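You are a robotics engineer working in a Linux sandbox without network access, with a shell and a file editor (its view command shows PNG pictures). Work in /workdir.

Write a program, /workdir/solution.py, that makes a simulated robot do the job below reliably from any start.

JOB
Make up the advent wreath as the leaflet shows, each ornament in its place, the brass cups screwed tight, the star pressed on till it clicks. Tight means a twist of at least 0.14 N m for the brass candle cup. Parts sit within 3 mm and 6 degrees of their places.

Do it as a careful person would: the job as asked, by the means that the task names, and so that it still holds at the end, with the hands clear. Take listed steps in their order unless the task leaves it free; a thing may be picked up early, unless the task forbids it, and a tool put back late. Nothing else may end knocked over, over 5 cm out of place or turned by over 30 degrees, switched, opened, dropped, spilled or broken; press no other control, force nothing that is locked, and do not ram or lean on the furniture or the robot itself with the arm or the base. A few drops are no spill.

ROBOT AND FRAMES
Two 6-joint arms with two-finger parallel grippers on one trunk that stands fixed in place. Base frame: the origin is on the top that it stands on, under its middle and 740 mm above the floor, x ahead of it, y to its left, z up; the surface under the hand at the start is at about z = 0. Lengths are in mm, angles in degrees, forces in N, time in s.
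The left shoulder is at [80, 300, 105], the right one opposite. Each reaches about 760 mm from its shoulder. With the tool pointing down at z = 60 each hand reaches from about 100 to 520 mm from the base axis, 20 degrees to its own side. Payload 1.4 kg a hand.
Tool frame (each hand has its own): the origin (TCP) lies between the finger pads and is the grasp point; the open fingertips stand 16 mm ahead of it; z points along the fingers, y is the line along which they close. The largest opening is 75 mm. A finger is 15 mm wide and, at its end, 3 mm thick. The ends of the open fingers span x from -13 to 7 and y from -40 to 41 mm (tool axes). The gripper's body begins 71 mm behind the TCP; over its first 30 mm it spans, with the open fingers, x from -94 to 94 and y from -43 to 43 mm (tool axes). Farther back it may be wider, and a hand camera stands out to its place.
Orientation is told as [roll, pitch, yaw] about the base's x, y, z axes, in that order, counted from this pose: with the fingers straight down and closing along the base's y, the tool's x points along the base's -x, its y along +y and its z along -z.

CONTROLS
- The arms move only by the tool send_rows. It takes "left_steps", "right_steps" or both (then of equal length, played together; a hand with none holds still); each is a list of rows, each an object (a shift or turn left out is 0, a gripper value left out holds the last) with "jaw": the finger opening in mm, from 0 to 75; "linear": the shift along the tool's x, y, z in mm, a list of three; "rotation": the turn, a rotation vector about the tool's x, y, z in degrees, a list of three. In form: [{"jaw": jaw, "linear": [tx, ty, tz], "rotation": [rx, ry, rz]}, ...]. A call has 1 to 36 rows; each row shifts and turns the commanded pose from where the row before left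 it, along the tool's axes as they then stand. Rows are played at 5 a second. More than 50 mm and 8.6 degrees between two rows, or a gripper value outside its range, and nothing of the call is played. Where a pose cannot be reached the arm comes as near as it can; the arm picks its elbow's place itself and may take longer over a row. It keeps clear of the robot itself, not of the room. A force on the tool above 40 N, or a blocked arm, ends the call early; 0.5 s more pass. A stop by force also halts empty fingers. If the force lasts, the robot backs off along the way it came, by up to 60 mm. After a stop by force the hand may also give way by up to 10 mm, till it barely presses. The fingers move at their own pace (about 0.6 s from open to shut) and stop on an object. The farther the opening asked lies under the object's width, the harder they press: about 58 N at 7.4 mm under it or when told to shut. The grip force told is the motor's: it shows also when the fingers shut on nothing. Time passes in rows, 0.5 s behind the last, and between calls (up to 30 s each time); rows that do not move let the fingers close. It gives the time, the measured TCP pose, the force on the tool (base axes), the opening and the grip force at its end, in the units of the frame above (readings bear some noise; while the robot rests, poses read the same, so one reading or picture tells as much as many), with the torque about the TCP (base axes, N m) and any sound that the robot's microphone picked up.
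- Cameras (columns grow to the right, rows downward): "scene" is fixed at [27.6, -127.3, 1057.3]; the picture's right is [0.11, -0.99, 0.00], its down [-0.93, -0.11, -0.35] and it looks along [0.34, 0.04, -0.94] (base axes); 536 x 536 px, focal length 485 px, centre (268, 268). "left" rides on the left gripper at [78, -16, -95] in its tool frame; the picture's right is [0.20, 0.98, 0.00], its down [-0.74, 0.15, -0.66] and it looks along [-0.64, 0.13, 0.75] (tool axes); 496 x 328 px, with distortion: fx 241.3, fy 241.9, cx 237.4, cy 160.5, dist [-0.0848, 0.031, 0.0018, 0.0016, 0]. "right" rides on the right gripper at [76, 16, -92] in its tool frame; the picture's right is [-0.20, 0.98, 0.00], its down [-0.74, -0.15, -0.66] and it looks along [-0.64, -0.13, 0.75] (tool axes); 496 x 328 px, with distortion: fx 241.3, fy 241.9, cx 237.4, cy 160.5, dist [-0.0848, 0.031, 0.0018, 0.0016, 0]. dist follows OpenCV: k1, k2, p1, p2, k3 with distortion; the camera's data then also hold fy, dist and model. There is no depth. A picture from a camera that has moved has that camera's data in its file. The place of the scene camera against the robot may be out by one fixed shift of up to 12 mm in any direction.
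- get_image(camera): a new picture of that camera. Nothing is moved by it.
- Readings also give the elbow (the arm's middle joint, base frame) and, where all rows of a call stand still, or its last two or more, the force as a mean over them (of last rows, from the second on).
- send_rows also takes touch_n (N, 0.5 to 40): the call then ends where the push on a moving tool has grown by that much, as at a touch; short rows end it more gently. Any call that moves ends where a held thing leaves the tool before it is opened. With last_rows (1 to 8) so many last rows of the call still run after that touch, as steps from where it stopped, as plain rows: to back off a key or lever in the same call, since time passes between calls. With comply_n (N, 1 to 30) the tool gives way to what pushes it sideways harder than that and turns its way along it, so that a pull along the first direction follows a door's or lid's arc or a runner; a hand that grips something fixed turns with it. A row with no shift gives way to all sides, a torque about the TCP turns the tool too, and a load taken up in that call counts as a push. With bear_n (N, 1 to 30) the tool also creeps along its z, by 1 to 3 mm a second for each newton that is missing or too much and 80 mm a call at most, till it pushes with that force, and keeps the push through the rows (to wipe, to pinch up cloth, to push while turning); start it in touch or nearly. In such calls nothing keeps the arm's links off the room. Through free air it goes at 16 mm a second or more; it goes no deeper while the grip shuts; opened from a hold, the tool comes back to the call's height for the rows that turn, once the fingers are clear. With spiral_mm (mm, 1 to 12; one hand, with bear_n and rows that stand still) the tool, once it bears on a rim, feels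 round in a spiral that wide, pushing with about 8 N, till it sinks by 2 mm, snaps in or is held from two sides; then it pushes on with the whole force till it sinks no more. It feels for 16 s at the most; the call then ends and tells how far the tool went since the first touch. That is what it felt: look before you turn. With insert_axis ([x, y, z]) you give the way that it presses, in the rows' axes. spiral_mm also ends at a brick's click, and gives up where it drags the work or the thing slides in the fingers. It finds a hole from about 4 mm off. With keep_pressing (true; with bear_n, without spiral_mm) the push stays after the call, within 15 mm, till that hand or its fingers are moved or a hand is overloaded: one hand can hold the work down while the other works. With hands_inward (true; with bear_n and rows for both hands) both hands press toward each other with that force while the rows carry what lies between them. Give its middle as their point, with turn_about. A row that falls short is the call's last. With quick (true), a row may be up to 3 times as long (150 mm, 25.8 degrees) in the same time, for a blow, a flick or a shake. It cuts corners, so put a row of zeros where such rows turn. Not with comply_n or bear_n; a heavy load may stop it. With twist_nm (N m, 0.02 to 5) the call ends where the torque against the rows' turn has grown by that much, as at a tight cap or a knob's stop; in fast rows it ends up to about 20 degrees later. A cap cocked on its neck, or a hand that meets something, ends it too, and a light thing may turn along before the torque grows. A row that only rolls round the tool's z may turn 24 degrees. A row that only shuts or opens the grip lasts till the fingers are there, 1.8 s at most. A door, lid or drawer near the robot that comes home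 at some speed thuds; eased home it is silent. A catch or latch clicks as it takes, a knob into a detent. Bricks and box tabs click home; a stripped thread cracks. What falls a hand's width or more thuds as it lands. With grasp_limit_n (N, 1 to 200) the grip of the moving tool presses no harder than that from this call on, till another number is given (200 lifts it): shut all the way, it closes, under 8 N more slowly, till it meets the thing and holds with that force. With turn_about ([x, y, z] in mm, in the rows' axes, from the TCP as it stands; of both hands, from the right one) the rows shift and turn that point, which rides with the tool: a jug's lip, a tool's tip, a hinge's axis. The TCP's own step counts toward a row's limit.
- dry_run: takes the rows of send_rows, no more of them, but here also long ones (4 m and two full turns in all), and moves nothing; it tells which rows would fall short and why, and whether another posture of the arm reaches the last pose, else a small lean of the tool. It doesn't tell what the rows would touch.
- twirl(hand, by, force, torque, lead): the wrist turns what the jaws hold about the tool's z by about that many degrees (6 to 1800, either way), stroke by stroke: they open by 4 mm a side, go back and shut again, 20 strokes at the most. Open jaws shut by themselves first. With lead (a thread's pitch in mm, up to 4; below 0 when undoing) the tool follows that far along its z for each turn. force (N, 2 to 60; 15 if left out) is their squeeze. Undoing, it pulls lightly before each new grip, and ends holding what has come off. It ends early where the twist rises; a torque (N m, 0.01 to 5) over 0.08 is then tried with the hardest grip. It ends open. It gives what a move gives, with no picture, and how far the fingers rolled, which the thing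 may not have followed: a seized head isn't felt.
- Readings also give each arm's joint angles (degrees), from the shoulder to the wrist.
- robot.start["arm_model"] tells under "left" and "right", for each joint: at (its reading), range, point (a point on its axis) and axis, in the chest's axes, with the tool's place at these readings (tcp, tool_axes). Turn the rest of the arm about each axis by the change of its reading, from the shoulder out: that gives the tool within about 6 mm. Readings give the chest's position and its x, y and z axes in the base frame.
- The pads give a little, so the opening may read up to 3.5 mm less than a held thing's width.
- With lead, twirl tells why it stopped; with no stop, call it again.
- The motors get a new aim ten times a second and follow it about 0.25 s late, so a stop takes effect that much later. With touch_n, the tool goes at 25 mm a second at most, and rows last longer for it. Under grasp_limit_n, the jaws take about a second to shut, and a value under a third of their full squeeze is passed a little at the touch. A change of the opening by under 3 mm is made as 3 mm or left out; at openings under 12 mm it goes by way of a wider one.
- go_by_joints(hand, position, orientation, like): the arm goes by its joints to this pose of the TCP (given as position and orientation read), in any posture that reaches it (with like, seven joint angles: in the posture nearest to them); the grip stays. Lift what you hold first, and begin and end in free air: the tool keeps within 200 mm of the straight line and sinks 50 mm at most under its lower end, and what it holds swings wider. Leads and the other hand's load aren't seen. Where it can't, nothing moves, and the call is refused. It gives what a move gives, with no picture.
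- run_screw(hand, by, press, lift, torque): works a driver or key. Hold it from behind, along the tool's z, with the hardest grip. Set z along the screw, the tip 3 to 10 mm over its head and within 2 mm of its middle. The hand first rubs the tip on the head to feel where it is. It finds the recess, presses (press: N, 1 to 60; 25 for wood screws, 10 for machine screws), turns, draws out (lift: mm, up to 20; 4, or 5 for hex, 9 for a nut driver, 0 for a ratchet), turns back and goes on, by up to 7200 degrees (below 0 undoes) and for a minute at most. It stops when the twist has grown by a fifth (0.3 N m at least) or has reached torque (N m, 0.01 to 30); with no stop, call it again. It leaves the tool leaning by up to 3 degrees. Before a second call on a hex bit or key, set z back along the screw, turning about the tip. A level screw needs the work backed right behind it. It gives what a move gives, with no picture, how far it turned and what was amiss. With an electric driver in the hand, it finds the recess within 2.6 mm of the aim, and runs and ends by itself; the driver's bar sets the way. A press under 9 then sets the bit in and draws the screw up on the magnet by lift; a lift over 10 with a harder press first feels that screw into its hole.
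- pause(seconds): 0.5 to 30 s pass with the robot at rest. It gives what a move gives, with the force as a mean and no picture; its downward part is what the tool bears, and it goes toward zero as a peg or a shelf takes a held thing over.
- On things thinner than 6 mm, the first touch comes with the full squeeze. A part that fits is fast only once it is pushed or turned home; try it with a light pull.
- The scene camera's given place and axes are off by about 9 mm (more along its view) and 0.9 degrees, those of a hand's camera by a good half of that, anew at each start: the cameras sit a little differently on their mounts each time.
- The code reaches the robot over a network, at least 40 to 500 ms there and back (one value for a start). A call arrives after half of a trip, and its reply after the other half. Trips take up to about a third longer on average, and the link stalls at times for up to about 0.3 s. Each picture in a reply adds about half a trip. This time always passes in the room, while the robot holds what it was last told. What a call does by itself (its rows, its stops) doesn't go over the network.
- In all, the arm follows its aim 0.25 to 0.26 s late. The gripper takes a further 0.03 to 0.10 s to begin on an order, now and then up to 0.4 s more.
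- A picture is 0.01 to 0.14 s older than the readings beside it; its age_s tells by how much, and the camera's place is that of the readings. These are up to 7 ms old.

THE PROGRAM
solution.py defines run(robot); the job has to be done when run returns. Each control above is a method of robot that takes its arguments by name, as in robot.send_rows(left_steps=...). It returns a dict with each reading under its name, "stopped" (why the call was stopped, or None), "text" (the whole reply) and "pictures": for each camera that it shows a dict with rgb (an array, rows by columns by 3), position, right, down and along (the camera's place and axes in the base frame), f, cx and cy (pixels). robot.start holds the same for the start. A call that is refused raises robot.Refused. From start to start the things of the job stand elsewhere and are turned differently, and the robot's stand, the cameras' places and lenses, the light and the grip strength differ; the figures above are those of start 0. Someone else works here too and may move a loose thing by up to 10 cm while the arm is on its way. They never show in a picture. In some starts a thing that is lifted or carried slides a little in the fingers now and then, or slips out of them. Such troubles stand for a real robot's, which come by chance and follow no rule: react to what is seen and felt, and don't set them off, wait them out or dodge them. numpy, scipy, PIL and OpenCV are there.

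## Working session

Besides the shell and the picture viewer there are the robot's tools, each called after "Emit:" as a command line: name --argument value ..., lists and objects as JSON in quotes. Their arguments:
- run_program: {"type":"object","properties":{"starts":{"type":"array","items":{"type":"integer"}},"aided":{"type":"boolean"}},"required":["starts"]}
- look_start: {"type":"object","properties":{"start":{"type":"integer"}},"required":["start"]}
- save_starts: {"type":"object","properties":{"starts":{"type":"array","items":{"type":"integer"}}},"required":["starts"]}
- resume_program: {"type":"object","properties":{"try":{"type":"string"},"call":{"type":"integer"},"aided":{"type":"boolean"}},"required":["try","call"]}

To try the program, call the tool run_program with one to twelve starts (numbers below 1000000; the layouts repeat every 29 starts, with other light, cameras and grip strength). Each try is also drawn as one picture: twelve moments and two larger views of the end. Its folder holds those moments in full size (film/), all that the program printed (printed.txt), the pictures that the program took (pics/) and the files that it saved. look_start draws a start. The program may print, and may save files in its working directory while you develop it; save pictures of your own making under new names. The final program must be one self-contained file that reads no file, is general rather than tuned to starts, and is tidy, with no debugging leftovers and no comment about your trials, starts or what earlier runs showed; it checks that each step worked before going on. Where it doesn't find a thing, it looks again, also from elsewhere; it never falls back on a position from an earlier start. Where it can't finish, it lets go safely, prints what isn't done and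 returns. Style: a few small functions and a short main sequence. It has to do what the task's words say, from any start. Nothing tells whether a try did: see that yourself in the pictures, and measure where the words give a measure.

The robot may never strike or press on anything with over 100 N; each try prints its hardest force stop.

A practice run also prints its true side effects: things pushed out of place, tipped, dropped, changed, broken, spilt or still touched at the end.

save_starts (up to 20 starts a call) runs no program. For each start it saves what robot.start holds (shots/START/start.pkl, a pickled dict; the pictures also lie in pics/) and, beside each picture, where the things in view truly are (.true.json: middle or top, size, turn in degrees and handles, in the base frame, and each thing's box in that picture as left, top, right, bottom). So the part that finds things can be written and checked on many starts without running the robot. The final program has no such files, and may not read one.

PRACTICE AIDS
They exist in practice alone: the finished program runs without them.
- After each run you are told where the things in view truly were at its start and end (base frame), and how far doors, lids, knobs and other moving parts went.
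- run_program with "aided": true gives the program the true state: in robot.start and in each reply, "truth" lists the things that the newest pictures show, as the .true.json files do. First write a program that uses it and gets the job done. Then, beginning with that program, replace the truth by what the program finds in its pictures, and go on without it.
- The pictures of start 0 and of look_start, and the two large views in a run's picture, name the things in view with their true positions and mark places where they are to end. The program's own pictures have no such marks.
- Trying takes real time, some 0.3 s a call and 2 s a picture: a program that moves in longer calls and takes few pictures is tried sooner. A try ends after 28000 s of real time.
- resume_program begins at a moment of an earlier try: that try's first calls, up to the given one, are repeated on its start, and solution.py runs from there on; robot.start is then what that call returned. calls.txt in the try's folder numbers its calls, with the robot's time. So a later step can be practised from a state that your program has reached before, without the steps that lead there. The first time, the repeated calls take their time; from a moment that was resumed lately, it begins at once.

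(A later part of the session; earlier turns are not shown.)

```bash
cd /workdir; cat src/c_wreath.py src/d_shapes.py
```

```text
from b_arm import *
# ---------------------------------------------------------------- the wreath as a landmark

WREATH_TOP, WREATH_RADIUS, PITCH_RADIUS, STUD_HEIGHT = 34., 116., 74., 7.
IS_STUD = np.array([0, 1, 0, 1, 0, 1, 0, 1, 0])
SEATS = np.vstack([spin(2, 45. * np.arange(8)) @ [PITCH_RADIUS, 0, 0], [0, 0, 0]])   # 0 is opposite the bow
MARKS = SEATS + np.outer(IS_STUD, UP) * STUD_HEIGHT / 2
BOW = np.array([-122., 0., -12.])
FINGERTIPS = np.array([[4.3, -39., 15.1], [4.3, 39., 15.1]])   # apexes of the open fingers in the pictures
USUAL_FLEX = np.array([0, 0.6, 0.6, 2.5, 8, 0])   # degrees per metre of lever
# How far an arm may differ from its drawing: joint offsets, flex, camera place and turn, base place and tilt.
SPREADS = np.r_[1, 1, 1.2, 3, 3, 3, 0.1, 0.6, 2, 2, 1.8, 3, 5, 5, 6, 0.4, 0.4, 0.4, 9, 4, 3, 0.4, 0.35]


def wreath_pose(x, y, yaw):
    return np.array([x, y, WREATH_TOP]), spin(2, yaw)


def find_marks(rgb):
    """Small dark holes and brass studs on a bright ground, as rows of column, row, brassiness."""
    blue = cv2.GaussianBlur(rgb[..., 2].astype(np.float32), (0, 0), 0.6)
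    ground = cv2.morphologyEx(blue, cv2.MORPH_CLOSE, cv2.getStructuringElement(cv2.MORPH_ELLIPSE, (35, 35)))
    count, labels, stats, _ = cv2.connectedComponentsWithStats((blue < 0.6 * ground).astype(np.uint8))
    marks = []
    for i in range(1, count):
        x, y, w, h, area = stats[i]
        inside = min(x, y, rgb.shape[1] - x - w, rgb.shape[0] - y - h) >= 4
        if not (inside and 6 <= area <= 900 and area > 0.5 * w * h and max(w, h) < 4.5 * min(w, h)):
            continue
        box = np.s_[y - 4:y + h + 4, x - 4:x + w + 4]
        spot = labels[box] == i
        near = ndimage.binary_dilation(spot, iterations=2)
        ring = ndimage.binary_dilation(spot, iterations=4) & ~near
        dim, bright = np.percentile(blue[box][ring], [5, 50])
        if dim < 0.75 * bright or bright < 70:
            continue
        weight = np.clip((0.9 * bright - blue[box]) / max(0.9 * bright - np.median(blue[box][spot]), 1), 0, 1) * near
        weight[ndimage.binary_erosion(ndimage.binary_fill_holes(spot))] = 1
        row, column = ndimage.center_of_mass(weight + 1e-6 * spot)
        tint = rgb[box][spot].mean(0) / rgb[box][ring].mean(0)
        marks.append((column + x - 4, row + y - 4, np.clip(tint[0] / tint[2] - 1, 0, 0.6)))
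    return np.array(marks, float).reshape(-1, 3)


def match_marks(view, yaw, leeway):
    """Finds the pattern of holes and studs anywhere in a view. Gives its rough x, y and yaw, or None."""
    marks = find_marks(view.rgb)
    points = view.on_level(marks[:, :2], WREATH_TOP + 1) if len(marks) else np.zeros((0, 3))
    near = norm(points - view.pose[0]) < 600
    marks, seen = marks[near], points[near, 0] + 1j * points[near, 1]
    model = (MARKS[:, 0] + 1j * MARKS[:, 1]) * np.exp(1j * np.radians(yaw))
    best, found = 5.4, None
    for (i, j), (a, b) in itertools.product(itertools.combinations(range(len(seen)), 2), itertools.permutations(range(9), 2)):
        factor = (model[a] - model[b]) / (seen[i] - seen[j])
        if not (0.7 < abs(factor) < 1.4 and abs(cmath.phase(factor)) <= np.radians(leeway)):
            continue
        miss = abs(((seen - seen[i]) * factor + model[a])[:, None] - model)
        ids = np.flatnonzero(miss.min(0) < 14)
        matched = marks[miss.argmin(0)[ids]]
        score = (1 - (miss.min(0)[ids] / 14) ** 2).sum() + 2 * (matched[:, 2] - matched[:, 2].mean()) @ IS_STUD[ids]
        if score > best and len(ids) > 4:
            middle = seen[i] - model[a] / factor
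            best, found = score, (middle.real, middle.imag, yaw - np.angle(factor, deg=True))
            view.marks = ids, matched[:, :2]
    return found


def find_fingertips(views):
    """Pixels of the two open fingertips, from the dark shape that all views share."""
    grey = np.percentile([cv2.cvtColor(v.rgb, cv2.COLOR_RGB2GRAY) for v in views], 80, axis=0).astype(np.float32)
    view, mount = views[0], views[0].arm.mount
    pixels = view.project(FINGERTIPS, mount)
    tips = []
    for (u, v), ahead in zip(pixels.astype(int), unit(view.project(FINGERTIPS + UP, mount) - pixels)):
        patch = cv2.resize(grey[v - 32:v + 40, u - 36:u + 36], None, fx=4, fy=4, interpolation=cv2.INTER_CUBIC)
        labels, _ = ndimage.label(patch < np.percentile(patch, [4, 70]).mean())
        finger = np.argwhere(labels == np.bincount(labels[-1], minlength=2)[1:].argmax() + 1)[:, ::-1]
        finger = (finger + 0.5) / 4 - 0.5 + [u - 36, v - 32]
        tips.append(finger[finger @ ahead > (finger @ ahead).max() - 3].mean(0))
    return np.array(tips)


def calibrate(arms, views, guess):
    """Fits the arms' bases, joint offsets, flex and camera mounts, and the wreath, to the marks seen. Gives x, y, yaw."""
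    seen, weights = np.zeros((len(views), 9, 2)), np.zeros((len(views), 9, 1))
    for i, (ids, pixels) in enumerate(view.marks for view in views):
        seen[i, ids], weights[i, ids] = pixels, 1 / 0.25
    joints = np.array([view.joints for view in views])
    bends = levers(joints)
    groups = [[i for i, view in enumerate(views) if view.arm is arm] for arm in arms]
    cuts = [3, 3 + len(SPREADS) * len(arms)]

    def model(arm, own):
        place, axes = nominal_mount(arm.sign)
        base = arm.read_base[0] + own[18:21], turn([own[21] + 0.28 * arm.sign, own[22] - 0.87, 0])
        return own[:6], own[6:12] + USUAL_FLEX, (place + own[12:15], turn(own[15:18]) @ axes), base

    def misses(x):
        wreath, owns, play = (a.reshape(-1, n) for a, n in zip(np.split(x, cuts), (3, len(SPREADS), 3)))
        points = put(wreath_pose(*wreath[0]), MARKS)
        out = [play / 0.6, owns / SPREADS]
        for arm, own, group in zip(arms, owns, groups):
            offsets, flex, mount, base = model(arm, own)
            cameras = shifted(compose(forward(base, (joints + offsets + flex * bends)[group]), mount), play[group])
            out.append((views[group[0]].project(points, cameras) - seen[group]) * weights[group])
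            if arm.tips is not None:
                out.append((views[group[0]].project(FINGERTIPS, mount) - arm.tips) / 0.5)
        return np.concatenate([part.ravel() for part in out])

    x = np.r_[guess, np.zeros(len(SPREADS) * len(arms) + 3 * len(views))]
    for slack in (99, 99, 30, 10, 4, 3, 3, 3):
        now = misses(x)
        trust = 1 / np.hypot(1, now / slack)
        slopes = np.stack([misses(x + step) - now for step in np.eye(len(x)) * 0.001], 1) * trust[:, None] / 0.001
        x -= np.linalg.solve(slopes.T @ slopes + 1e-6 * np.eye(len(x)), slopes.T @ (now * trust))
    for arm, own in zip(arms, x[3:cuts[1]].reshape(len(arms), -1)):
        arm.offsets, arm.flex, arm.mount, arm.base = model(arm, own)
    for view in views:
        view.pose = compose(forward(view.arm.base, view.joints + view.arm.error(view.joints)), view.arm.mount)
    calibrate.rms = np.sqrt(np.mean(misses(x) ** 2))  #DEV
    return x[:3]


def viewing_pose(arm, target, yaw, lean, side, distance):
    """The tool pose (or a stack) that shows a point in the part of the picture clear of the fingers."""
    sight = np.multiply.outer(distance, unit([-0.42, 0.1 * arm.sign, 0.9]))
    return compose((target, tool_axes(yaw, lean, side)), (-sight - arm.mount[0], LEVEL))
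from c_wreath import *
# ---------------------------------------------------------------- shapes and colours of the parts


def lathe(*rings):
    """Corner points of a convex body of revolution, from (height, radius) pairs."""
    around = spin(2, np.arange(0, 360, 15.))[:, :, 0]
    return np.vstack([around * radius + height * UP for height, radius in rings])


def ball(height, radius):
    return lathe(*[(height + radius * np.sin(a), radius * np.cos(a)) for a in np.radians(np.arange(-90, 91, 15))])


def block(x, y, z):
    return np.array(list(itertools.product(x, y, z)), float)


def star_points(height, outer, inner, half):
    """The five arms of the star, which stands in the x-z plane."""
    outline = [spin(1, 36. * k) @ (UP * (inner if k % 2 else outer)) + height * UP for k in range(10)]
    arms = [[outline[k - 1], outline[k], outline[k + 1], outline[(k + 5) % 10]] for k in range(0, 10, 2)]
    return [np.vstack([np.array(arm) + [0, y, 0] for y in (-half, half)]) for arm in arms]


STEM = [("wood", lathe((0, 3), (1, 4), (17.6, 4)), 0), ("green", lathe((17.6, 8), (25.6, 8)), 0)]
# Each part is a list of convex pieces: colour, corner points above the part's foot, roughness.
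SHAPES = {
    "cup": [("gold", lathe((0, 12), (9, 12)), 0), ("gold", lathe((9, 19), (10.2, 19)), 0),
            ("gold", lathe((10.2, 13.5), (29.7, 13.3), (30, 13)), 0)],
    "candle": [("red", lathe((0, 10.5), (92, 10.5), (101, 1)), 0)],
    "fir": [("wood", lathe((0, 4.5), (1, 5.5), (17.6, 5.5)), 0), ("wood", lathe((17.6, 10.7), (28, 10.7)), 0),
            ("green", lathe((28.2, 22), (30.2, 23), (48, 12.6)), 0), ("green", lathe((48, 17.8), (50, 17.8), (67.5, 9.9)), 0),
            ("green", lathe((67.5, 12.8), (69.5, 12.8), (87.3, 6.9)), 0), ("green", lathe((87.3, 7.9), (106, 6.5)), 0),
            ("wood", lathe((106, 2.5), (113, 2.5), (114, 1.5)), 0)],
    "star": [("gold", lathe((0, 7), (10, 7)), 0)] + [("gold", arm, 0) for arm in star_points(18, 17.5, 8.5, 4)],
    "blue": STEM + [("blue", ball(41, 15), 0)],
    "gold": STEM + [("gold", ball(41, 15), 0)],
    "cone": STEM + [("cone", lathe((24, 10), (27, 15), (37, 16), (46, 14)), 2), ("snow", lathe((46, 14), (55, 10), (61, 5)), 0)],
    "rose": STEM + [("pink", lathe((26, 7), (33, 11.5)), 2), ("pink", lathe((33, 11.5), (39, 17.5), (45, 14.5), (48, 8)), 2)],
    "candle board": [("grey", block((-85, 85), (-110, 110), (0, 8)), 0), ("grey", block((16, 64), (-100, 100), (8, 26)), 0)],
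    "trimmings board": [("grey", block((-85, 85), (-110, 110), (0, 8)), 0), ("grey", block((-56, -24), (-100, 100), (8, 26)), 0),
                        ("grey", block((19, 61), (19, 61), (8, 26)), 0), ("grey", block((38, 42), (-42, -38), (8, 15)), 0)],
}
BOARD_HOLES = {"candle board": block([40], (-75, -25, 25, 75), [26]),
               "trimmings board": np.vstack([block([-40], (-75, -25, 25, 75), [26]), [40, 40, 26]])}
REACHES = (8, 6, 4, 3, 2, 1.5, 1.5)   # how far from a silhouette its edges are sought, round by round
# How many there are; main colour; height of the middle; the tilts at which it can rest, and those at which it rests safely.
Kind = collections.namedtuple("Kind", "count colour core tilts stable")
KINDS = {
    "cup": Kind(4, "gold", 15, (0, 30, 52, 106, 180), (0, 106)),
    "candle": Kind(4, "red", 50, (0, 90), (0, 90)),
    "fir": Kind(1, "green", 50, (0, 103), (103,)),
    "star": Kind(1, "gold", 17, (0, 97), (97,)),
    "blue": Kind(1, "blue", 41, (0, 73), (73,)),
    "gold": Kind(1, "gold", 41, (0, 73), (73,)),
    "cone": Kind(1, "cone", 38, (0, 73), (73,)),
    "rose": Kind(1, "pink", 39, (0, 73), (73,)),
}


class Part:
    """A thing of the job. Its pose is that of its foot; below floor it is sunk in a hole."""

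    def __init__(self, kind, pose, floor=-99.):
        self.kind, self.pose, self.floor = kind, pose, floor
        self.shape = SHAPES[kind]
        self.score = 1.   # how well it explained the pictures in which it was found
        self.seat = None   # on the wreath
        self.turned, self.fast = 0, False   # how far it has been screwed in; whether it is screwed or pressed tight

    @property
    def core(self):
        return put(self.pose, KINDS[self.kind].core * UP)

    @property
    def tilt(self):
        return angle(self.pose[1][:, 2], UP)

    def at(self, pose):
        return Part(self.kind, pose, self.floor)


def lowest(part):
    return min(put(part.pose, points)[:, 2].min() for _, points, _ in part.shape)


def grown(mask, by):
    return cv2.dilate(mask.astype(np.uint8), cv2.getStructuringElement(cv2.MORPH_ELLIPSE, (2 * by + 1,) * 2)) > 0


def cone_mask(brown, dark):
    """The pine cone shows as brown specks among dark and white ones: this gives their hull."""
    mask = np.zeros(brown.shape, np.uint8)
    groups, _ = ndimage.label(grown(brown, 3))
    for i, box in enumerate(ndimage.find_objects(groups), 1):
        specks = (groups[box] == i) & brown[box]
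        if specks.sum() >= 12 and max(specks.shape) < 140:
            near = grown((groups == i) & brown, max(specks.shape) // 4 + 2)
            cv2.fillConvexPoly(mask, cv2.convexHull(cv2.findNonZero((near & (dark | brown)).astype(np.uint8))), 1)
    return mask > 0


def colour_masks(view):
    """Where each of the parts' colours shows in a view; "plain" is where bright ground shows."""
    if view.masks is None:
        rgb = view.rgb.astype(np.float32)
        high, low = rgb.max(2), rgb.min(2)
        greys = rgb[(high - low < 0.22 * high) & (high > 90) & (high < 250)]
        view.balance = np.float32(0.6 / (np.median(greys, axis=0) if len(greys) else np.full(3, 150)))
        hue, sat, val = cv2.split(cv2.cvtColor(cv2.GaussianBlur(rgb * view.balance, (0, 0), 0.6), cv2.COLOR_RGB2HSV))
        hue = wrap(hue - 120) + 120
        warm = (hue > 17) & (hue < 58)
        brass = grown(ndimage.binary_opening(warm & (sat > 0.52) & (val > 0.24), iterations=1), 12)
        view.masks = masks = {
            "gold": brass & warm & ((sat > 0.52) & (val > 0.05) | (val > 0.88) & (sat > 0.2)),
            "red": (hue > -12) & (hue < 8) & (sat > 0.4) & (sat * val > 0.05),
            "pink": (hue > -35) & (hue < -4) & (sat > 0.22) & (sat < 0.62) & (val > 0.1),
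            "blue": (hue > 205) & (hue < 245) & (sat > 0.42) & (sat * val > 0.045),
            "green": (hue > 95) & (hue < 170) & (sat > 0.25) & (val > 0.06),
        }
        coloured = grown(ndimage.binary_opening(np.any(list(masks.values()), axis=0)), 2)
        free = ~coloured & (view.covered == 0)
        masks["cone"] = cone_mask(free & (hue > -5) & (hue < 42) & (sat > 0.2) & (val < 0.25), free & (val < 0.3))
        masks["wood"] = warm & (sat > 0.2) & (sat < 0.62) & (val > 0.15)
        masks["plain"] = ~np.any(list(masks.values()), axis=0) & (val > 0.3)
    return view.masks


def hulls(view, part):
    """For each piece above the floor: colour, roughness, and its outline's corners in the room and in the picture."""
    for colour, points, rough in part.shape:
        points = put(part.pose, points)
        if points[:, 2].max() > part.floor + 1:
            points[:, 2] = np.maximum(points[:, 2], part.floor)
            pixels = view.project(points)
            corners = cv2.convexHull(pixels.astype(np.float32), returnPoints=False)[:, 0]
            yield colour, rough, points[corners], pixels[corners]


def paint(canvas, pixels, value=1):
    cv2.fillConvexPoly(canvas, (pixels * 8).round().astype(np.int32), value, cv2.LINE_8, 3)


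def scale_at(view, point):
    return view.focal[0] / max((point - view.pose[0]) @ view.pose[1][:, 2], 30)


def unhidden(view, part, others):
    """The view, with what other parts hide of this part or blur with it counted as covered."""
    colour_masks(view)
    hidden = np.zeros_like(view.covered)
    sight, foot = part.core - view.pose[0], max(part.floor, lowest(part))
    for other in others:
        if other is not part and angle(other.core - view.pose[0], sight) < 45:
            alike = KINDS[other.kind].colour == KINDS[part.kind].colour
            if alike or norm((other.core - view.pose[0])[:2]) < norm(sight[:2]) + 15:
                for _, _, _, pixels in hulls(view, other if alike else Part(other.kind, other.pose, max(other.floor, foot))):
                    paint(hidden, pixels)
    view = copy.copy(view)
    view.covered = view.covered | grown(hidden, 2)
    return view


def outward(pixels):
    sides = np.roll(pixels, -1, axis=0) - pixels
    return unit(np.c_[sides[:, 1], -sides[:, 0]]), norm(sides)


def outline(view, part):
    """Evenly spread points of each piece's silhouette: colour, roughness, points, pixels and outward normals."""
    pieces = list(hulls(view, part))
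    sides = [outward(piece[3]) for piece in pieces]
    for i, ((colour, rough, points, _), (normals, lengths)) in enumerate(zip(pieces, sides)):
        ends = np.cumsum(lengths)
        along = np.linspace(0, ends[-1], int(np.clip(ends[-1] / 1.5, 8, 150)), endpoint=False)
        side = np.minimum(np.searchsorted(ends, along, side="right"), len(ends) - 1)
        share = (1 - (ends[side] - along) / np.maximum(lengths[side], 1e-6))[:, None]
        spots = points[side] * (1 - share) + np.roll(points, -1, axis=0)[side] * share
        at = view.project(spots)
        free = view.sees(at, 4) & (spots[:, 2] > part.floor + 1.5)
        for j, (other, (other_normals, _)) in enumerate(zip(pieces, sides)):
            if j != i:
                free &= ((at + normals[side]) @ other_normals.T - (other[3] * other_normals).sum(1)).max(1) > 0.5
        if free.any() and colour != "snow":
            yield colour, rough, spots[free], at[free], normals[side][free]


def sample(image, pixels):
    pixels = pixels.astype(np.float32)
    return cv2.remap(image, pixels[..., 0], pixels[..., 1], cv2.INTER_LINEAR, borderMode=cv2.BORDER_REPLICATE)


def find_edges(view, colour, pixels, normals, reach):
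    """How far along each normal the colour ends, to a fraction of a pixel; NaN where it is not seen to."""
    steps = np.arange(-reach - 2, reach + 2.1, 1.)
    inside = sample(colour_masks(view)[colour].view(np.uint8), pixels[:, None] + normals[:, None] * steps[:, None]) > 0
    ends = inside[:, :-3] & inside[:, 1:-2] & ~inside[:, 2:-1] & ~inside[:, 3:]
    places = steps[1:-2] + 0.5
    shift = places[np.where(ends, abs(places), 99).argmin(1)]
    line = pixels[:, None] + normals[:, None] * (shift[:, None] + np.arange(-2.75, 3, 0.5))[..., None]
    good = ends.any(1) & view.sees(line[:, 2:-2], 1).all(1)
    if colour != "cone":
        colours = sample(view.rgb, line) * view.balance
        good &= norm(colours[:, :2].mean(1) - colours[:, -2:].mean(1)) > 0.14
        colours **= 2.2
        contrast = colours[:, :2].mean(1) - colours[:, -2:].mean(1)
        share = np.einsum("nkc,nc->nk", colours - colours[:, -2:].mean(1, keepdims=True), contrast)
        share = np.clip((share / np.maximum(norm(contrast) ** 2, 1e-6)[:, None] - 0.5) * 1.6 + 0.5, 0, 1)
        shift += share.sum(1) * 0.5 - 3
    return np.where(good, shift, np.nan)


def edge_points(view, part, reach):
    """Silhouette points with the edges found within reach (mm) of them: points, pixels, normals, spreads."""
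    found = [np.zeros((0, 8))]
    scale = scale_at(view, part.core)
    for colour, rough, points, pixels, normals in outline(view, part):
        shift = find_edges(view, colour, pixels, normals, max(2, round(max(reach, 2 * rough) * scale)))
        spread = np.full(len(points), 0.9 + rough * scale * np.sqrt(len(points) / 3 + 4))
        found.append(np.c_[points, pixels + normals * shift[:, None], normals, spread][~np.isnan(shift)])
    return np.split(np.vstack(found), [3, 5, 7], axis=1)


def edge_misses(view, part, reach):
    """A function that tells how badly the part's silhouette lies on the edges, for a motion of part or camera."""
    points, pixels, normals, spread = edge_points(view, part, reach)
    points, slack = put(inverse(part.pose), points), max(reach * scale_at(view, part.core), 2)

    def gaps(pose, camera):
        return ((view.project(put(pose, points), camera) - pixels) * normals).sum(1)

    weights = min(1, 3 / slack) / np.hypot(spread[:, 0], gaps(part.pose, view.pose) * 2 / slack)
    return lambda pose=part.pose, camera=view.pose: without_bloom(gaps(pose, camera), weights)


def refine(misses, poses, pivots):
    """One Gauss-Newton step on some poses, each turning about its pivot; misses(*poses) gives the residuals."""
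    def moved(steps):
        return [compose((pivot + step[:3], turn(step[3:])), shifted(pose, -pivot))
                for pose, pivot, step in zip(poses, pivots, steps.reshape(-1, 6))]

    now, steps = misses(*poses), np.eye(6 * len(poses))
    slopes = np.stack([(misses(*moved(step)) - now) / 0.01 for step in steps * 0.01], 1)
    return moved(-np.linalg.solve(slopes.T @ slopes + 1e-3 * steps, slopes.T @ now))


def fit_part(views, part, prior, reaches=REACHES):
    """The part, moved until its silhouette lies on the edges in the views."""
    for reach in reaches:
        edges = [edge_misses(view, part, reach) for view in views]
        part = part.at(*refine(lambda at: np.concatenate([prior(at)] + [misses(at) for misses in edges]), [part.pose], [part.core]))
    return part


def without_bloom(gaps, weights, bloom=0.25):
    """Weighted gaps, less the share that an outline seen a little too fat or thin accounts for."""
    total = weights @ weights + 1e-9
    return weights * (gaps - (1 - 1 / np.sqrt(1 + total * bloom ** 2)) * (weights ** 2 @ gaps) / total)


def near_pose(pose, shift, tilt, twist=30., about=0.):
    """A prior that holds a pose near this one, at a point of its axis; shift may differ by axis."""
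    def prior(at):
        return np.r_[(put(at, about * UP) - put(pose, about * UP)) / shift, turn_of(pose[1].T @ at[1]) / [tilt, tilt, twist]]
    return prior


def likeness(views, part):
    """From 0 to 1, how well the part at its pose explains the colours there and next to it."""
    right = wrong = 0.
    shown = []
    for view in views:
        masks, scale = colour_masks(view), scale_at(view, part.core)
        pieces = list(hulls(view, part))
        rim = int(5 * scale) + 1
        corners = np.vstack([piece[3] for piece in pieces])
        low = np.clip(corners.min(0).astype(int) - rim, 0, view.rgb.shape[1::-1])
        high = np.clip(corners.max(0).astype(int) + rim + 2, 0, view.rgb.shape[1::-1])
        if (high > low).all():
            box = np.s_[low[1]:high[1], low[0]:high[0]]
            body, free = np.zeros((high - low)[::-1], np.uint8), view.covered[box] == 0
            for piece in pieces:
                paint(body, piece[3] - low, 1 + (piece[0] == "snow"))
            own, inside, free = masks[KINDS[part.kind].colour][box] & free, body > 0, free & (body < 2)
            fitting = np.any([masks[colour][box] for colour in {piece[0] for piece in pieces} - {"snow"}], axis=0)
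            right += (inside & fitting & free).sum() / scale
            wrong += ((inside & masks["plain"][box] & free).sum() + (own & grown(body, rim) & ~inside).sum()) / scale
            shown.append((inside & own).sum() / max(inside.sum(), 1))
    return right / (right + wrong + 1) * min(1, sum(shown) / min(len(views), 2.5) / 0.45) if shown else 0.
```

```bash
cd /workdir; cat src/e_plan.py src/f_site.py
```

```text
from d_shapes import *
# ---------------------------------------------------------------- keeping clear

TRAVEL_GAP = 25.


def solid(pose, half, radius):
    """A box with its upright edges rounded off; with no length and width it is a cylinder."""
    return np.r_[pose[0], pose[1].ravel(), half, radius]


def part_solids(part):
    solids = []
    for colour, points, _ in part.shape:
        low, high = points.min(0), points.max(0)
        half = (high - low) / 2
        radius = 0.5 if colour == "grey" else half[:2].min()
        solids.append(solid(compose(part.pose, ((low + high) / 2, LEVEL)), half - [radius, radius, 0], radius))
    return solids


def part_balls(part):
    """Balls that fill out a part, in its own frame."""
    balls = []
    for _, points, _ in part.shape:
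        radius, low, high = abs(points[:, :2]).max(), points[:, 2].min(), points[:, 2].max()
        inset = min(0.7 * radius, (high - low) / 2)
        balls += [(0, 0, z, radius) for z in np.linspace(low + inset, high - inset, int((high - low) / (radius + 3)) + 1)]
    return np.array(balls)


def rod(a, b, radius):
    return solid(((a + b) / 2, swing(UP, b - a)), (0, 0, norm(b - a) / 2 + 0.7 * radius), radius)


def clearance(balls, solids):
    """The least gap between each set of balls (x, y, z, radius) and the solids."""
    sets = balls.reshape(-1, *balls.shape[-2:])
    if len(sets) > 1 and balls.size * len(solids) > 1e6:
        return np.concatenate([clearance(half, solids) for half in np.array_split(sets, 2)]).reshape(balls.shape[:-2])
    axes = solids[:, 3:12].reshape(-1, 3, 3).astype(np.float32)
    middles = np.einsum("mi,mij->jm", solids[:, :3], axes).astype(np.float32)
    half, radius = solids[:, 12:15].T.astype(np.float32), solids[:, 15].astype(np.float32)
    balls = balls.astype(np.float32)
    x, y, z = (abs(balls[..., :3] @ axes[:, :, k].T - middles[k]) - half[k] for k in range(3))
    across = np.sqrt(np.maximum(x, 0) ** 2 + np.maximum(y, 0) ** 2) - radius
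    gap = np.sqrt(np.maximum(across, 0) ** 2 + np.maximum(z, 0) ** 2) + np.minimum(np.maximum(across, z), 0)
    return (gap.min(-1) - balls[..., 3]).min(-1)


def finger_balls(jaw):
    balls = []
    for z in (13.6, 7, -1, -10, -20, -32, -45, -59):
        front = np.interp(z, [-70, -41, -1, 16], [-75, -47, -16, -3])
        r = np.interp(z, [-49, -13, 16], [12, 3.5, 1.5])
        for x in np.linspace(front + r, 6.5 - r, int((6.5 - front) / (8 + r)) + 2):
            balls += [(x, side * (jaw / 2 + r), z, r) for side in (-1, 1)]
    return np.array(balls)


def body_balls(sign):
    """The gripper's body, the wrist and the camera on its bracket."""
    balls = [(x, y, -81, 16) for x in np.linspace(-79, -7, 5) for y in np.linspace(-32, 32, 4)]
    balls += [(x, y, z, 4) for x in (-90, 4) for y in (-42, 42) for z in (-72, -97)]
    balls += [(-44, 0, z, 36) for z in (-118, -142, -166)]
    balls += [(x, y * sign, z, r) for x, y, z, r in ((86, -17, -104, 25), (58, -12, -116, 17), (34, -8, -120, 17),
                                                     (10, -4, -122, 17))]
    return np.array(balls)


def carried(balls, poses):
    """Balls of the tool's frame at each of these tool poses."""
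    points = balls[:, :3] @ np.swapaxes(poses[1], -1, -2) + poses[0][..., None, :]
    return np.concatenate([points, np.broadcast_to(balls[:, 3:], points.shape[:-1] + (1,))], -1)


def strung(a, b, count, radius):
    points = np.linspace(a, b, count, axis=-2)
    return np.concatenate([points, np.full(points.shape[:-1] + (1,), radius)], -1)


def arm_solids(arm):
    """The room that the other arm has to leave to this one."""
    elbow, hinge, wrist, tool = links(arm.base, arm.q)
    hand = [solid(compose(tool, (np.array(at), LEVEL)), half, 35) for at, half in
            (((-43, 0, -45), (45, 45, 85)), ((60, 0, -110), (45, 25, 55)))]
    return hand + [rod(arm.root * [1, 1, 0], arm.root, 60), rod(arm.root, elbow, 65), rod(elbow, hinge, 75),
                   rod(hinge, wrist, 75), rod(wrist, tool[0] - 100 * tool[1][:, 2], 75)]


def arm_gap(arm, postures, things, ground, jaw, load):
    """How far the arm, with a load of balls, stays from things, ground and itself. The fingers may skim the ground."""
    elbow, hinge, wrist, tools = links(arm.base, postures)
    fingers = carried(finger_balls(jaw), tools)
    body = carried(np.vstack([body_balls(arm.sign), load]), tools)
    hand = np.concatenate([fingers, body], -2)
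    upper = strung(np.broadcast_to(arm.root, elbow.shape), elbow, 7, 38)
    limbs = np.concatenate([strung(elbow, hinge, 7, 50), strung(hinge, wrist, 2, 42), upper[..., 3:, :]], -2)
    own = clearance(hand, np.array([rod(arm.root * [1, 1, 0], arm.root - 10 * UP, 48)]))
    own = np.minimum(own, (norm(hand[..., None, :3] - upper[..., None, :, :3]).min(-1) - hand[..., 3] - 38).min(-1))
    skim = clearance(fingers, ground)
    return np.min([own, clearance(np.concatenate([hand, limbs], -2), things), 10 + skim, 8 + 4 * skim,
                   clearance(np.concatenate([body, limbs], -2), ground)], axis=0)


def waypoints(arm, ends, count):
    """Postures to pass through: above the two ends, folded up, and scattered in between."""
    folded = [np.r_[q[0], HOME[1:4], q[4:] * share] for q in ends for share in (0, 1)]
    raised = [q + np.array([0, -1, more, -more / 2, 0, 0]) * by for q in ends for by in (5, 10, 20, 35)
              for more in (-0.7, 0, 0.7)]
    anchors = np.array(list(ends) + folded)
    mixed = CHANCE.dirichlet(np.full(len(anchors), 0.3), count) @ anchors
    return np.vstack([folded, raised, mixed + CHANCE.normal(0, [10, 10, 12, 15, 15, 20], (count, 6))])


def route(arm, goal, gap):
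    """A clear way of postures from here to the goal; gap(postures) tells how clear they are."""
    ends = np.array([arm.q, goal])
    end_places, end_gaps = forward(arm.base, ends)[0], gap(ends)

    def clear(postures):
        away = norm(forward(arm.base, postures)[0][:, None] - end_places)
        return gap(postures) > np.minimum((end_gaps - 2 + 0.2 * away).min(1), TRAVEL_GAP)

    for count in (20, 150):
        nodes = waypoints(arm, ends, count)
        nodes = np.vstack([ends, nodes[clear(nodes) & (arm.room(nodes) > 3)]])
        cost = norm((nodes[:, None] - nodes) * [1, 1, 1, 0.5, 0.5, 0.3]) + 8
        legs = {}
        for _ in range(2 * count):
            towards, chain = dijkstra(cost, indices=1, return_predecessors=True)[1], [0]
            while chain[-1] not in (1, -9999):
                chain.append(towards[chain[-1]])
            if chain[-1] != 1:
                break
            for a, b in zip(chain, chain[1:]):
                if (a, b) not in legs:
                    legs[a, b] = arm.sweep(nodes[a], nodes[b])
                    if not clear(np.linspace(nodes[a], nodes[b], 2 * len(legs[a, b]) + 1)[1:-1]).all():
                        cost[a, b] = cost[b, a] = np.inf
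                        break
            else:
                return np.vstack([np.vstack([legs[leg], legs[leg][-1:]]) for leg in zip(chain, chain[1:])])
    raise Trouble(f"no clear way for the {arm.side} arm")
from e_plan import *
import hook  #DEV
# ---------------------------------------------------------------- the work place


class Site:
    """What is known of the work place: the arms, the wreath, the boards and the parts."""

    def __init__(self, robot):
        self.arms = [Arm(robot, "left"), Arm(robot, "right")]
        self.wreath = self.middle = None   # its pose now, and where on the table it stood at first
        self.parts, self.boards = [], []
        self.unseen = True   # while so, the hands stay above anything that may stand on the table

    def note(self, *words):  #DEV
        say("[%d]" % self.arms[0].robot.n, *words)  #DEV
    def truth(self, part, foot=None): return hook.truth(self, part, foot)  #DEV
    def checkpoint(self): hook.checkpoint(self)  #DEV

    def other(self, arm):
        return self.arms[arm is self.arms[0]]

    def missing(self):
        return [kind for kind in KINDS if sum(part.kind == kind for part in self.parts) < KINDS[kind].count]

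    def in_seat(self, kind, seat):
        return next((part for part in self.parts if (part.kind, part.seat) == (kind, seat)), None)

    def clicked(self):
        return any("snap" in arm.sounds for arm in self.arms)

    def room(self):
        """The robot's trunk, and the walls and the leaflet, which stand about the wreath."""
        boxes = (([0, 1050, 0], (2000, 490, 2000), LEVEL), ([0, -1100, 0], (2000, 495, 2000), LEVEL),
                 ([880, 0, 0], (495, 2000, 2000), LEVEL), ([256, 0, 126], (25, 265, 140), spin(1, 18)))
        return [solid((0 * UP, LEVEL), (0, 0, 60), 60), solid((0 * UP, LEVEL), (0, 0, 1200), 35)] + [
            solid((self.middle + at, R), half, 5) for at, half, R in boxes]

    def ground(self):
        """The table, the wreath's base and the boards' plates."""
        base = solid((self.wreath[0] * [1, 1, 0.5], LEVEL), (0, 0, WREATH_TOP / 2), WREATH_RADIUS + 2)
        return [solid((-500 * UP, LEVEL), (2000, 2000, 500), 1), base] + [part_solids(board)[0] for board in self.boards]

    def things(self, but=()):
        """The boards' rails and the parts that are not in a hand."""
        but = [*but, *(arm.load for arm in self.arms)]
        return [piece for board in self.boards for piece in part_solids(board)[1:]] + [
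            piece for part in self.parts if part not in but for piece in part_solids(part)]

    def level(self, point):
        """The height of the table, board, rail or wreath under a point."""
        solids = np.array(self.ground() + self.things(but=self.parts))
        return next((z for z in (WREATH_TOP, 26., 8.) if clearance(np.array([[*point[:2], z - 1, 0]]), solids) < 0), 0.)

    def gap(self, arm, jaw, but=(), laden=True):
        """A function that tells how clear of everything the arm is in each of some postures."""
        things = self.room() + self.things(but) + arm_solids(self.other(arm))
        things += [solid((np.array([600., 0, 0]), LEVEL), (480, 900, 122), 5)] * self.unseen
        load = carried(part_balls(arm.load), arm.held) if arm.load and laden else np.zeros((0, 4))
        things, ground = np.array(things), np.array(self.ground())
        return lambda postures: arm_gap(arm, postures, things, ground, jaw, load)

    def travel(self, arm, posture, jaw=None):
        if norm(posture - arm.q) > 3 or jaw:
            arm.run(route(arm, posture, self.gap(arm, jaw or arm.width)), jaw=jaw, still=1)
        arm.free_height = arm.pose[0][2]

    def park(self, arm):
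        self.travel(arm, HOME)


def wreath_viewpoints(site, arm, count=9):
    """Postures as unlike each other as can be, each of which shows most of the wreath's marks."""
    yaw, lean, side, x, y, z = CHANCE.uniform([-100, -5, -25, -140, -140, 150], [100, 50, 25, 140, 140, 300], (6000, 6)).T
    tools = site.wreath[0] * [1, 1, 0] + np.c_[x, y, z], tool_axes(bearing(site.wreath[0] - arm.root) + yaw, lean, side)
    postures, cameras = arm.joints(tools), compose(tools, arm.mount)
    shown = arm.blind.sees(arm.blind.project(put(site.wreath, MARKS), cameras), 12).sum(1)
    sights = cameras[0] - site.wreath[0]
    postures = postures[(shown >= 8) & (arm.room(postures) > 5) & (norm(sights) < 370) & (unit(sights)[:, 2] > 0.65)][:250]
    postures = postures[site.gap(arm, 75)(postures) > TRAVEL_GAP]
    chosen = [arm.q]
    for _ in range(count):
        chosen.append(postures[norm((postures[:, None] - chosen) * [3, 2, 1.5, 0.7, 1, 0.6]).min(1).argmax()])
    return sorted(chosen[1:], key=lambda q: q[5])


def first_view(arm, wreath):
    """Looks about from high up until the wreath shows. Gives the view and the wreath's rough x, y and yaw."""
    for target in (wreath[:2], [300, 110 * arm.sign], [300, -110 * arm.sign], [420, 0], [200, 0]):
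        target = np.r_[target, WREATH_TOP]
        arm.follow(arm.sweep(arm.q, arm.joints(viewing_pose(arm, target, bearing(target - arm.root), 22, 0, 340))))
        view = arm.look()
        if found := match_marks(view, wreath[2], 45):
            return view, found
    raise Trouble("the wreath is not to be seen")


def learn_arms(site):
    """Finds the wreath and calibrates both arms on it."""
    wreath, views = np.array([320., 0., 0.]), []
    for arm in site.arms:
        arm.follow(np.vstack([up := arm.line((arm.pose[0] + 70 * UP, tool_axes(0, 20))), arm.sweep(up[-1], HOME)]), jaw=75)
    for arm in site.arms:
        view, found = first_view(arm, wreath)
        wreath = calibrate([arm], [view], found)
        site.wreath, site.middle = wreath_pose(*wreath), wreath * [1, 1, 0]
        views.append(view)
        for q in wreath_viewpoints(site, arm):
            site.travel(arm, q)
            view = arm.look()
            if match_marks(view, wreath[2], 20):
                views.append(view)
        site.park(arm)
    wreath = calibrate(site.arms, views, wreath)
    for arm in site.arms:
        arm.tips = find_fingertips([view for view in views if view.arm is arm])
    wreath = calibrate(site.arms, views, wreath)
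    site.wreath, site.middle = wreath_pose(*wreath), wreath * [1, 1, 0]
    site.note("learnt", wreath, round(calibrate.rms, 2), len(views))  #DEV


def viewpoints(arm, targets, near, far, count):
    """Scattered postures from which the arm's camera looks at one of the targets, and the camera's poses."""
    aims = targets[CHANCE.integers(len(targets), size=count)]
    yaw, lean, side, distance = CHANCE.uniform([-115, -25, -25, near], [115, 45, 25, far], (count, 4)).T
    postures = arm.joints(viewing_pose(arm, aims, bearing(aims - arm.root) + yaw, lean, side, distance))
    postures = postures[arm.room(postures) > 4]
    return postures, compose(forward(arm.base, postures), arm.mount)


def survey_postures(site, arm, cells, count):
    """A few postures that between them show each cell of the table from several sides."""
    postures, cameras = viewpoints(arm, cells, 260, 420, 3000)
    clear = site.gap(arm, 75)(postures) > TRAVEL_GAP
    postures, cameras = postures[clear], (cameras[0][clear], cameras[1][clear])
    sights = cameras[0][:, None] - cells
    worth = arm.blind.sees(arm.blind.project(cells, cameras), 18) * np.clip(unit(sights)[..., 2] * 5 - 2.5, 0, 1)
    worth *= np.minimum(330 / norm(sights), 1) ** 2
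    chosen = []
    for _ in range(count):
        chosen.append(worth.sum(1).argmax())
        alike = (unit(sights) * unit(sights[chosen[-1]])).sum(-1) > np.cos(np.radians(22))
        worth *= np.where(worth[chosen[-1]] > 0, np.where(alike, 0.15, 0.45), 1)
    order = [arm.q]
    left = list(postures[chosen])
    while left:
        order.append(left.pop(np.argmin([norm(q - order[-1]) for q in left])))
    return order[1:]


def table_cells(site, step):
    x, y = np.mgrid[-250:240:step, -530:540:step].reshape(2, -1)
    cells = np.c_[x, y, 0 * x + 20] + site.middle
    return cells[cells[:, 0] > 110]


def survey_views(site, arm, cells, count):
    views = []
    for q in survey_postures(site, arm, cells, count):
        site.travel(arm, q, 75)
        views.append(arm.look())
    site.park(arm)
    return views
```

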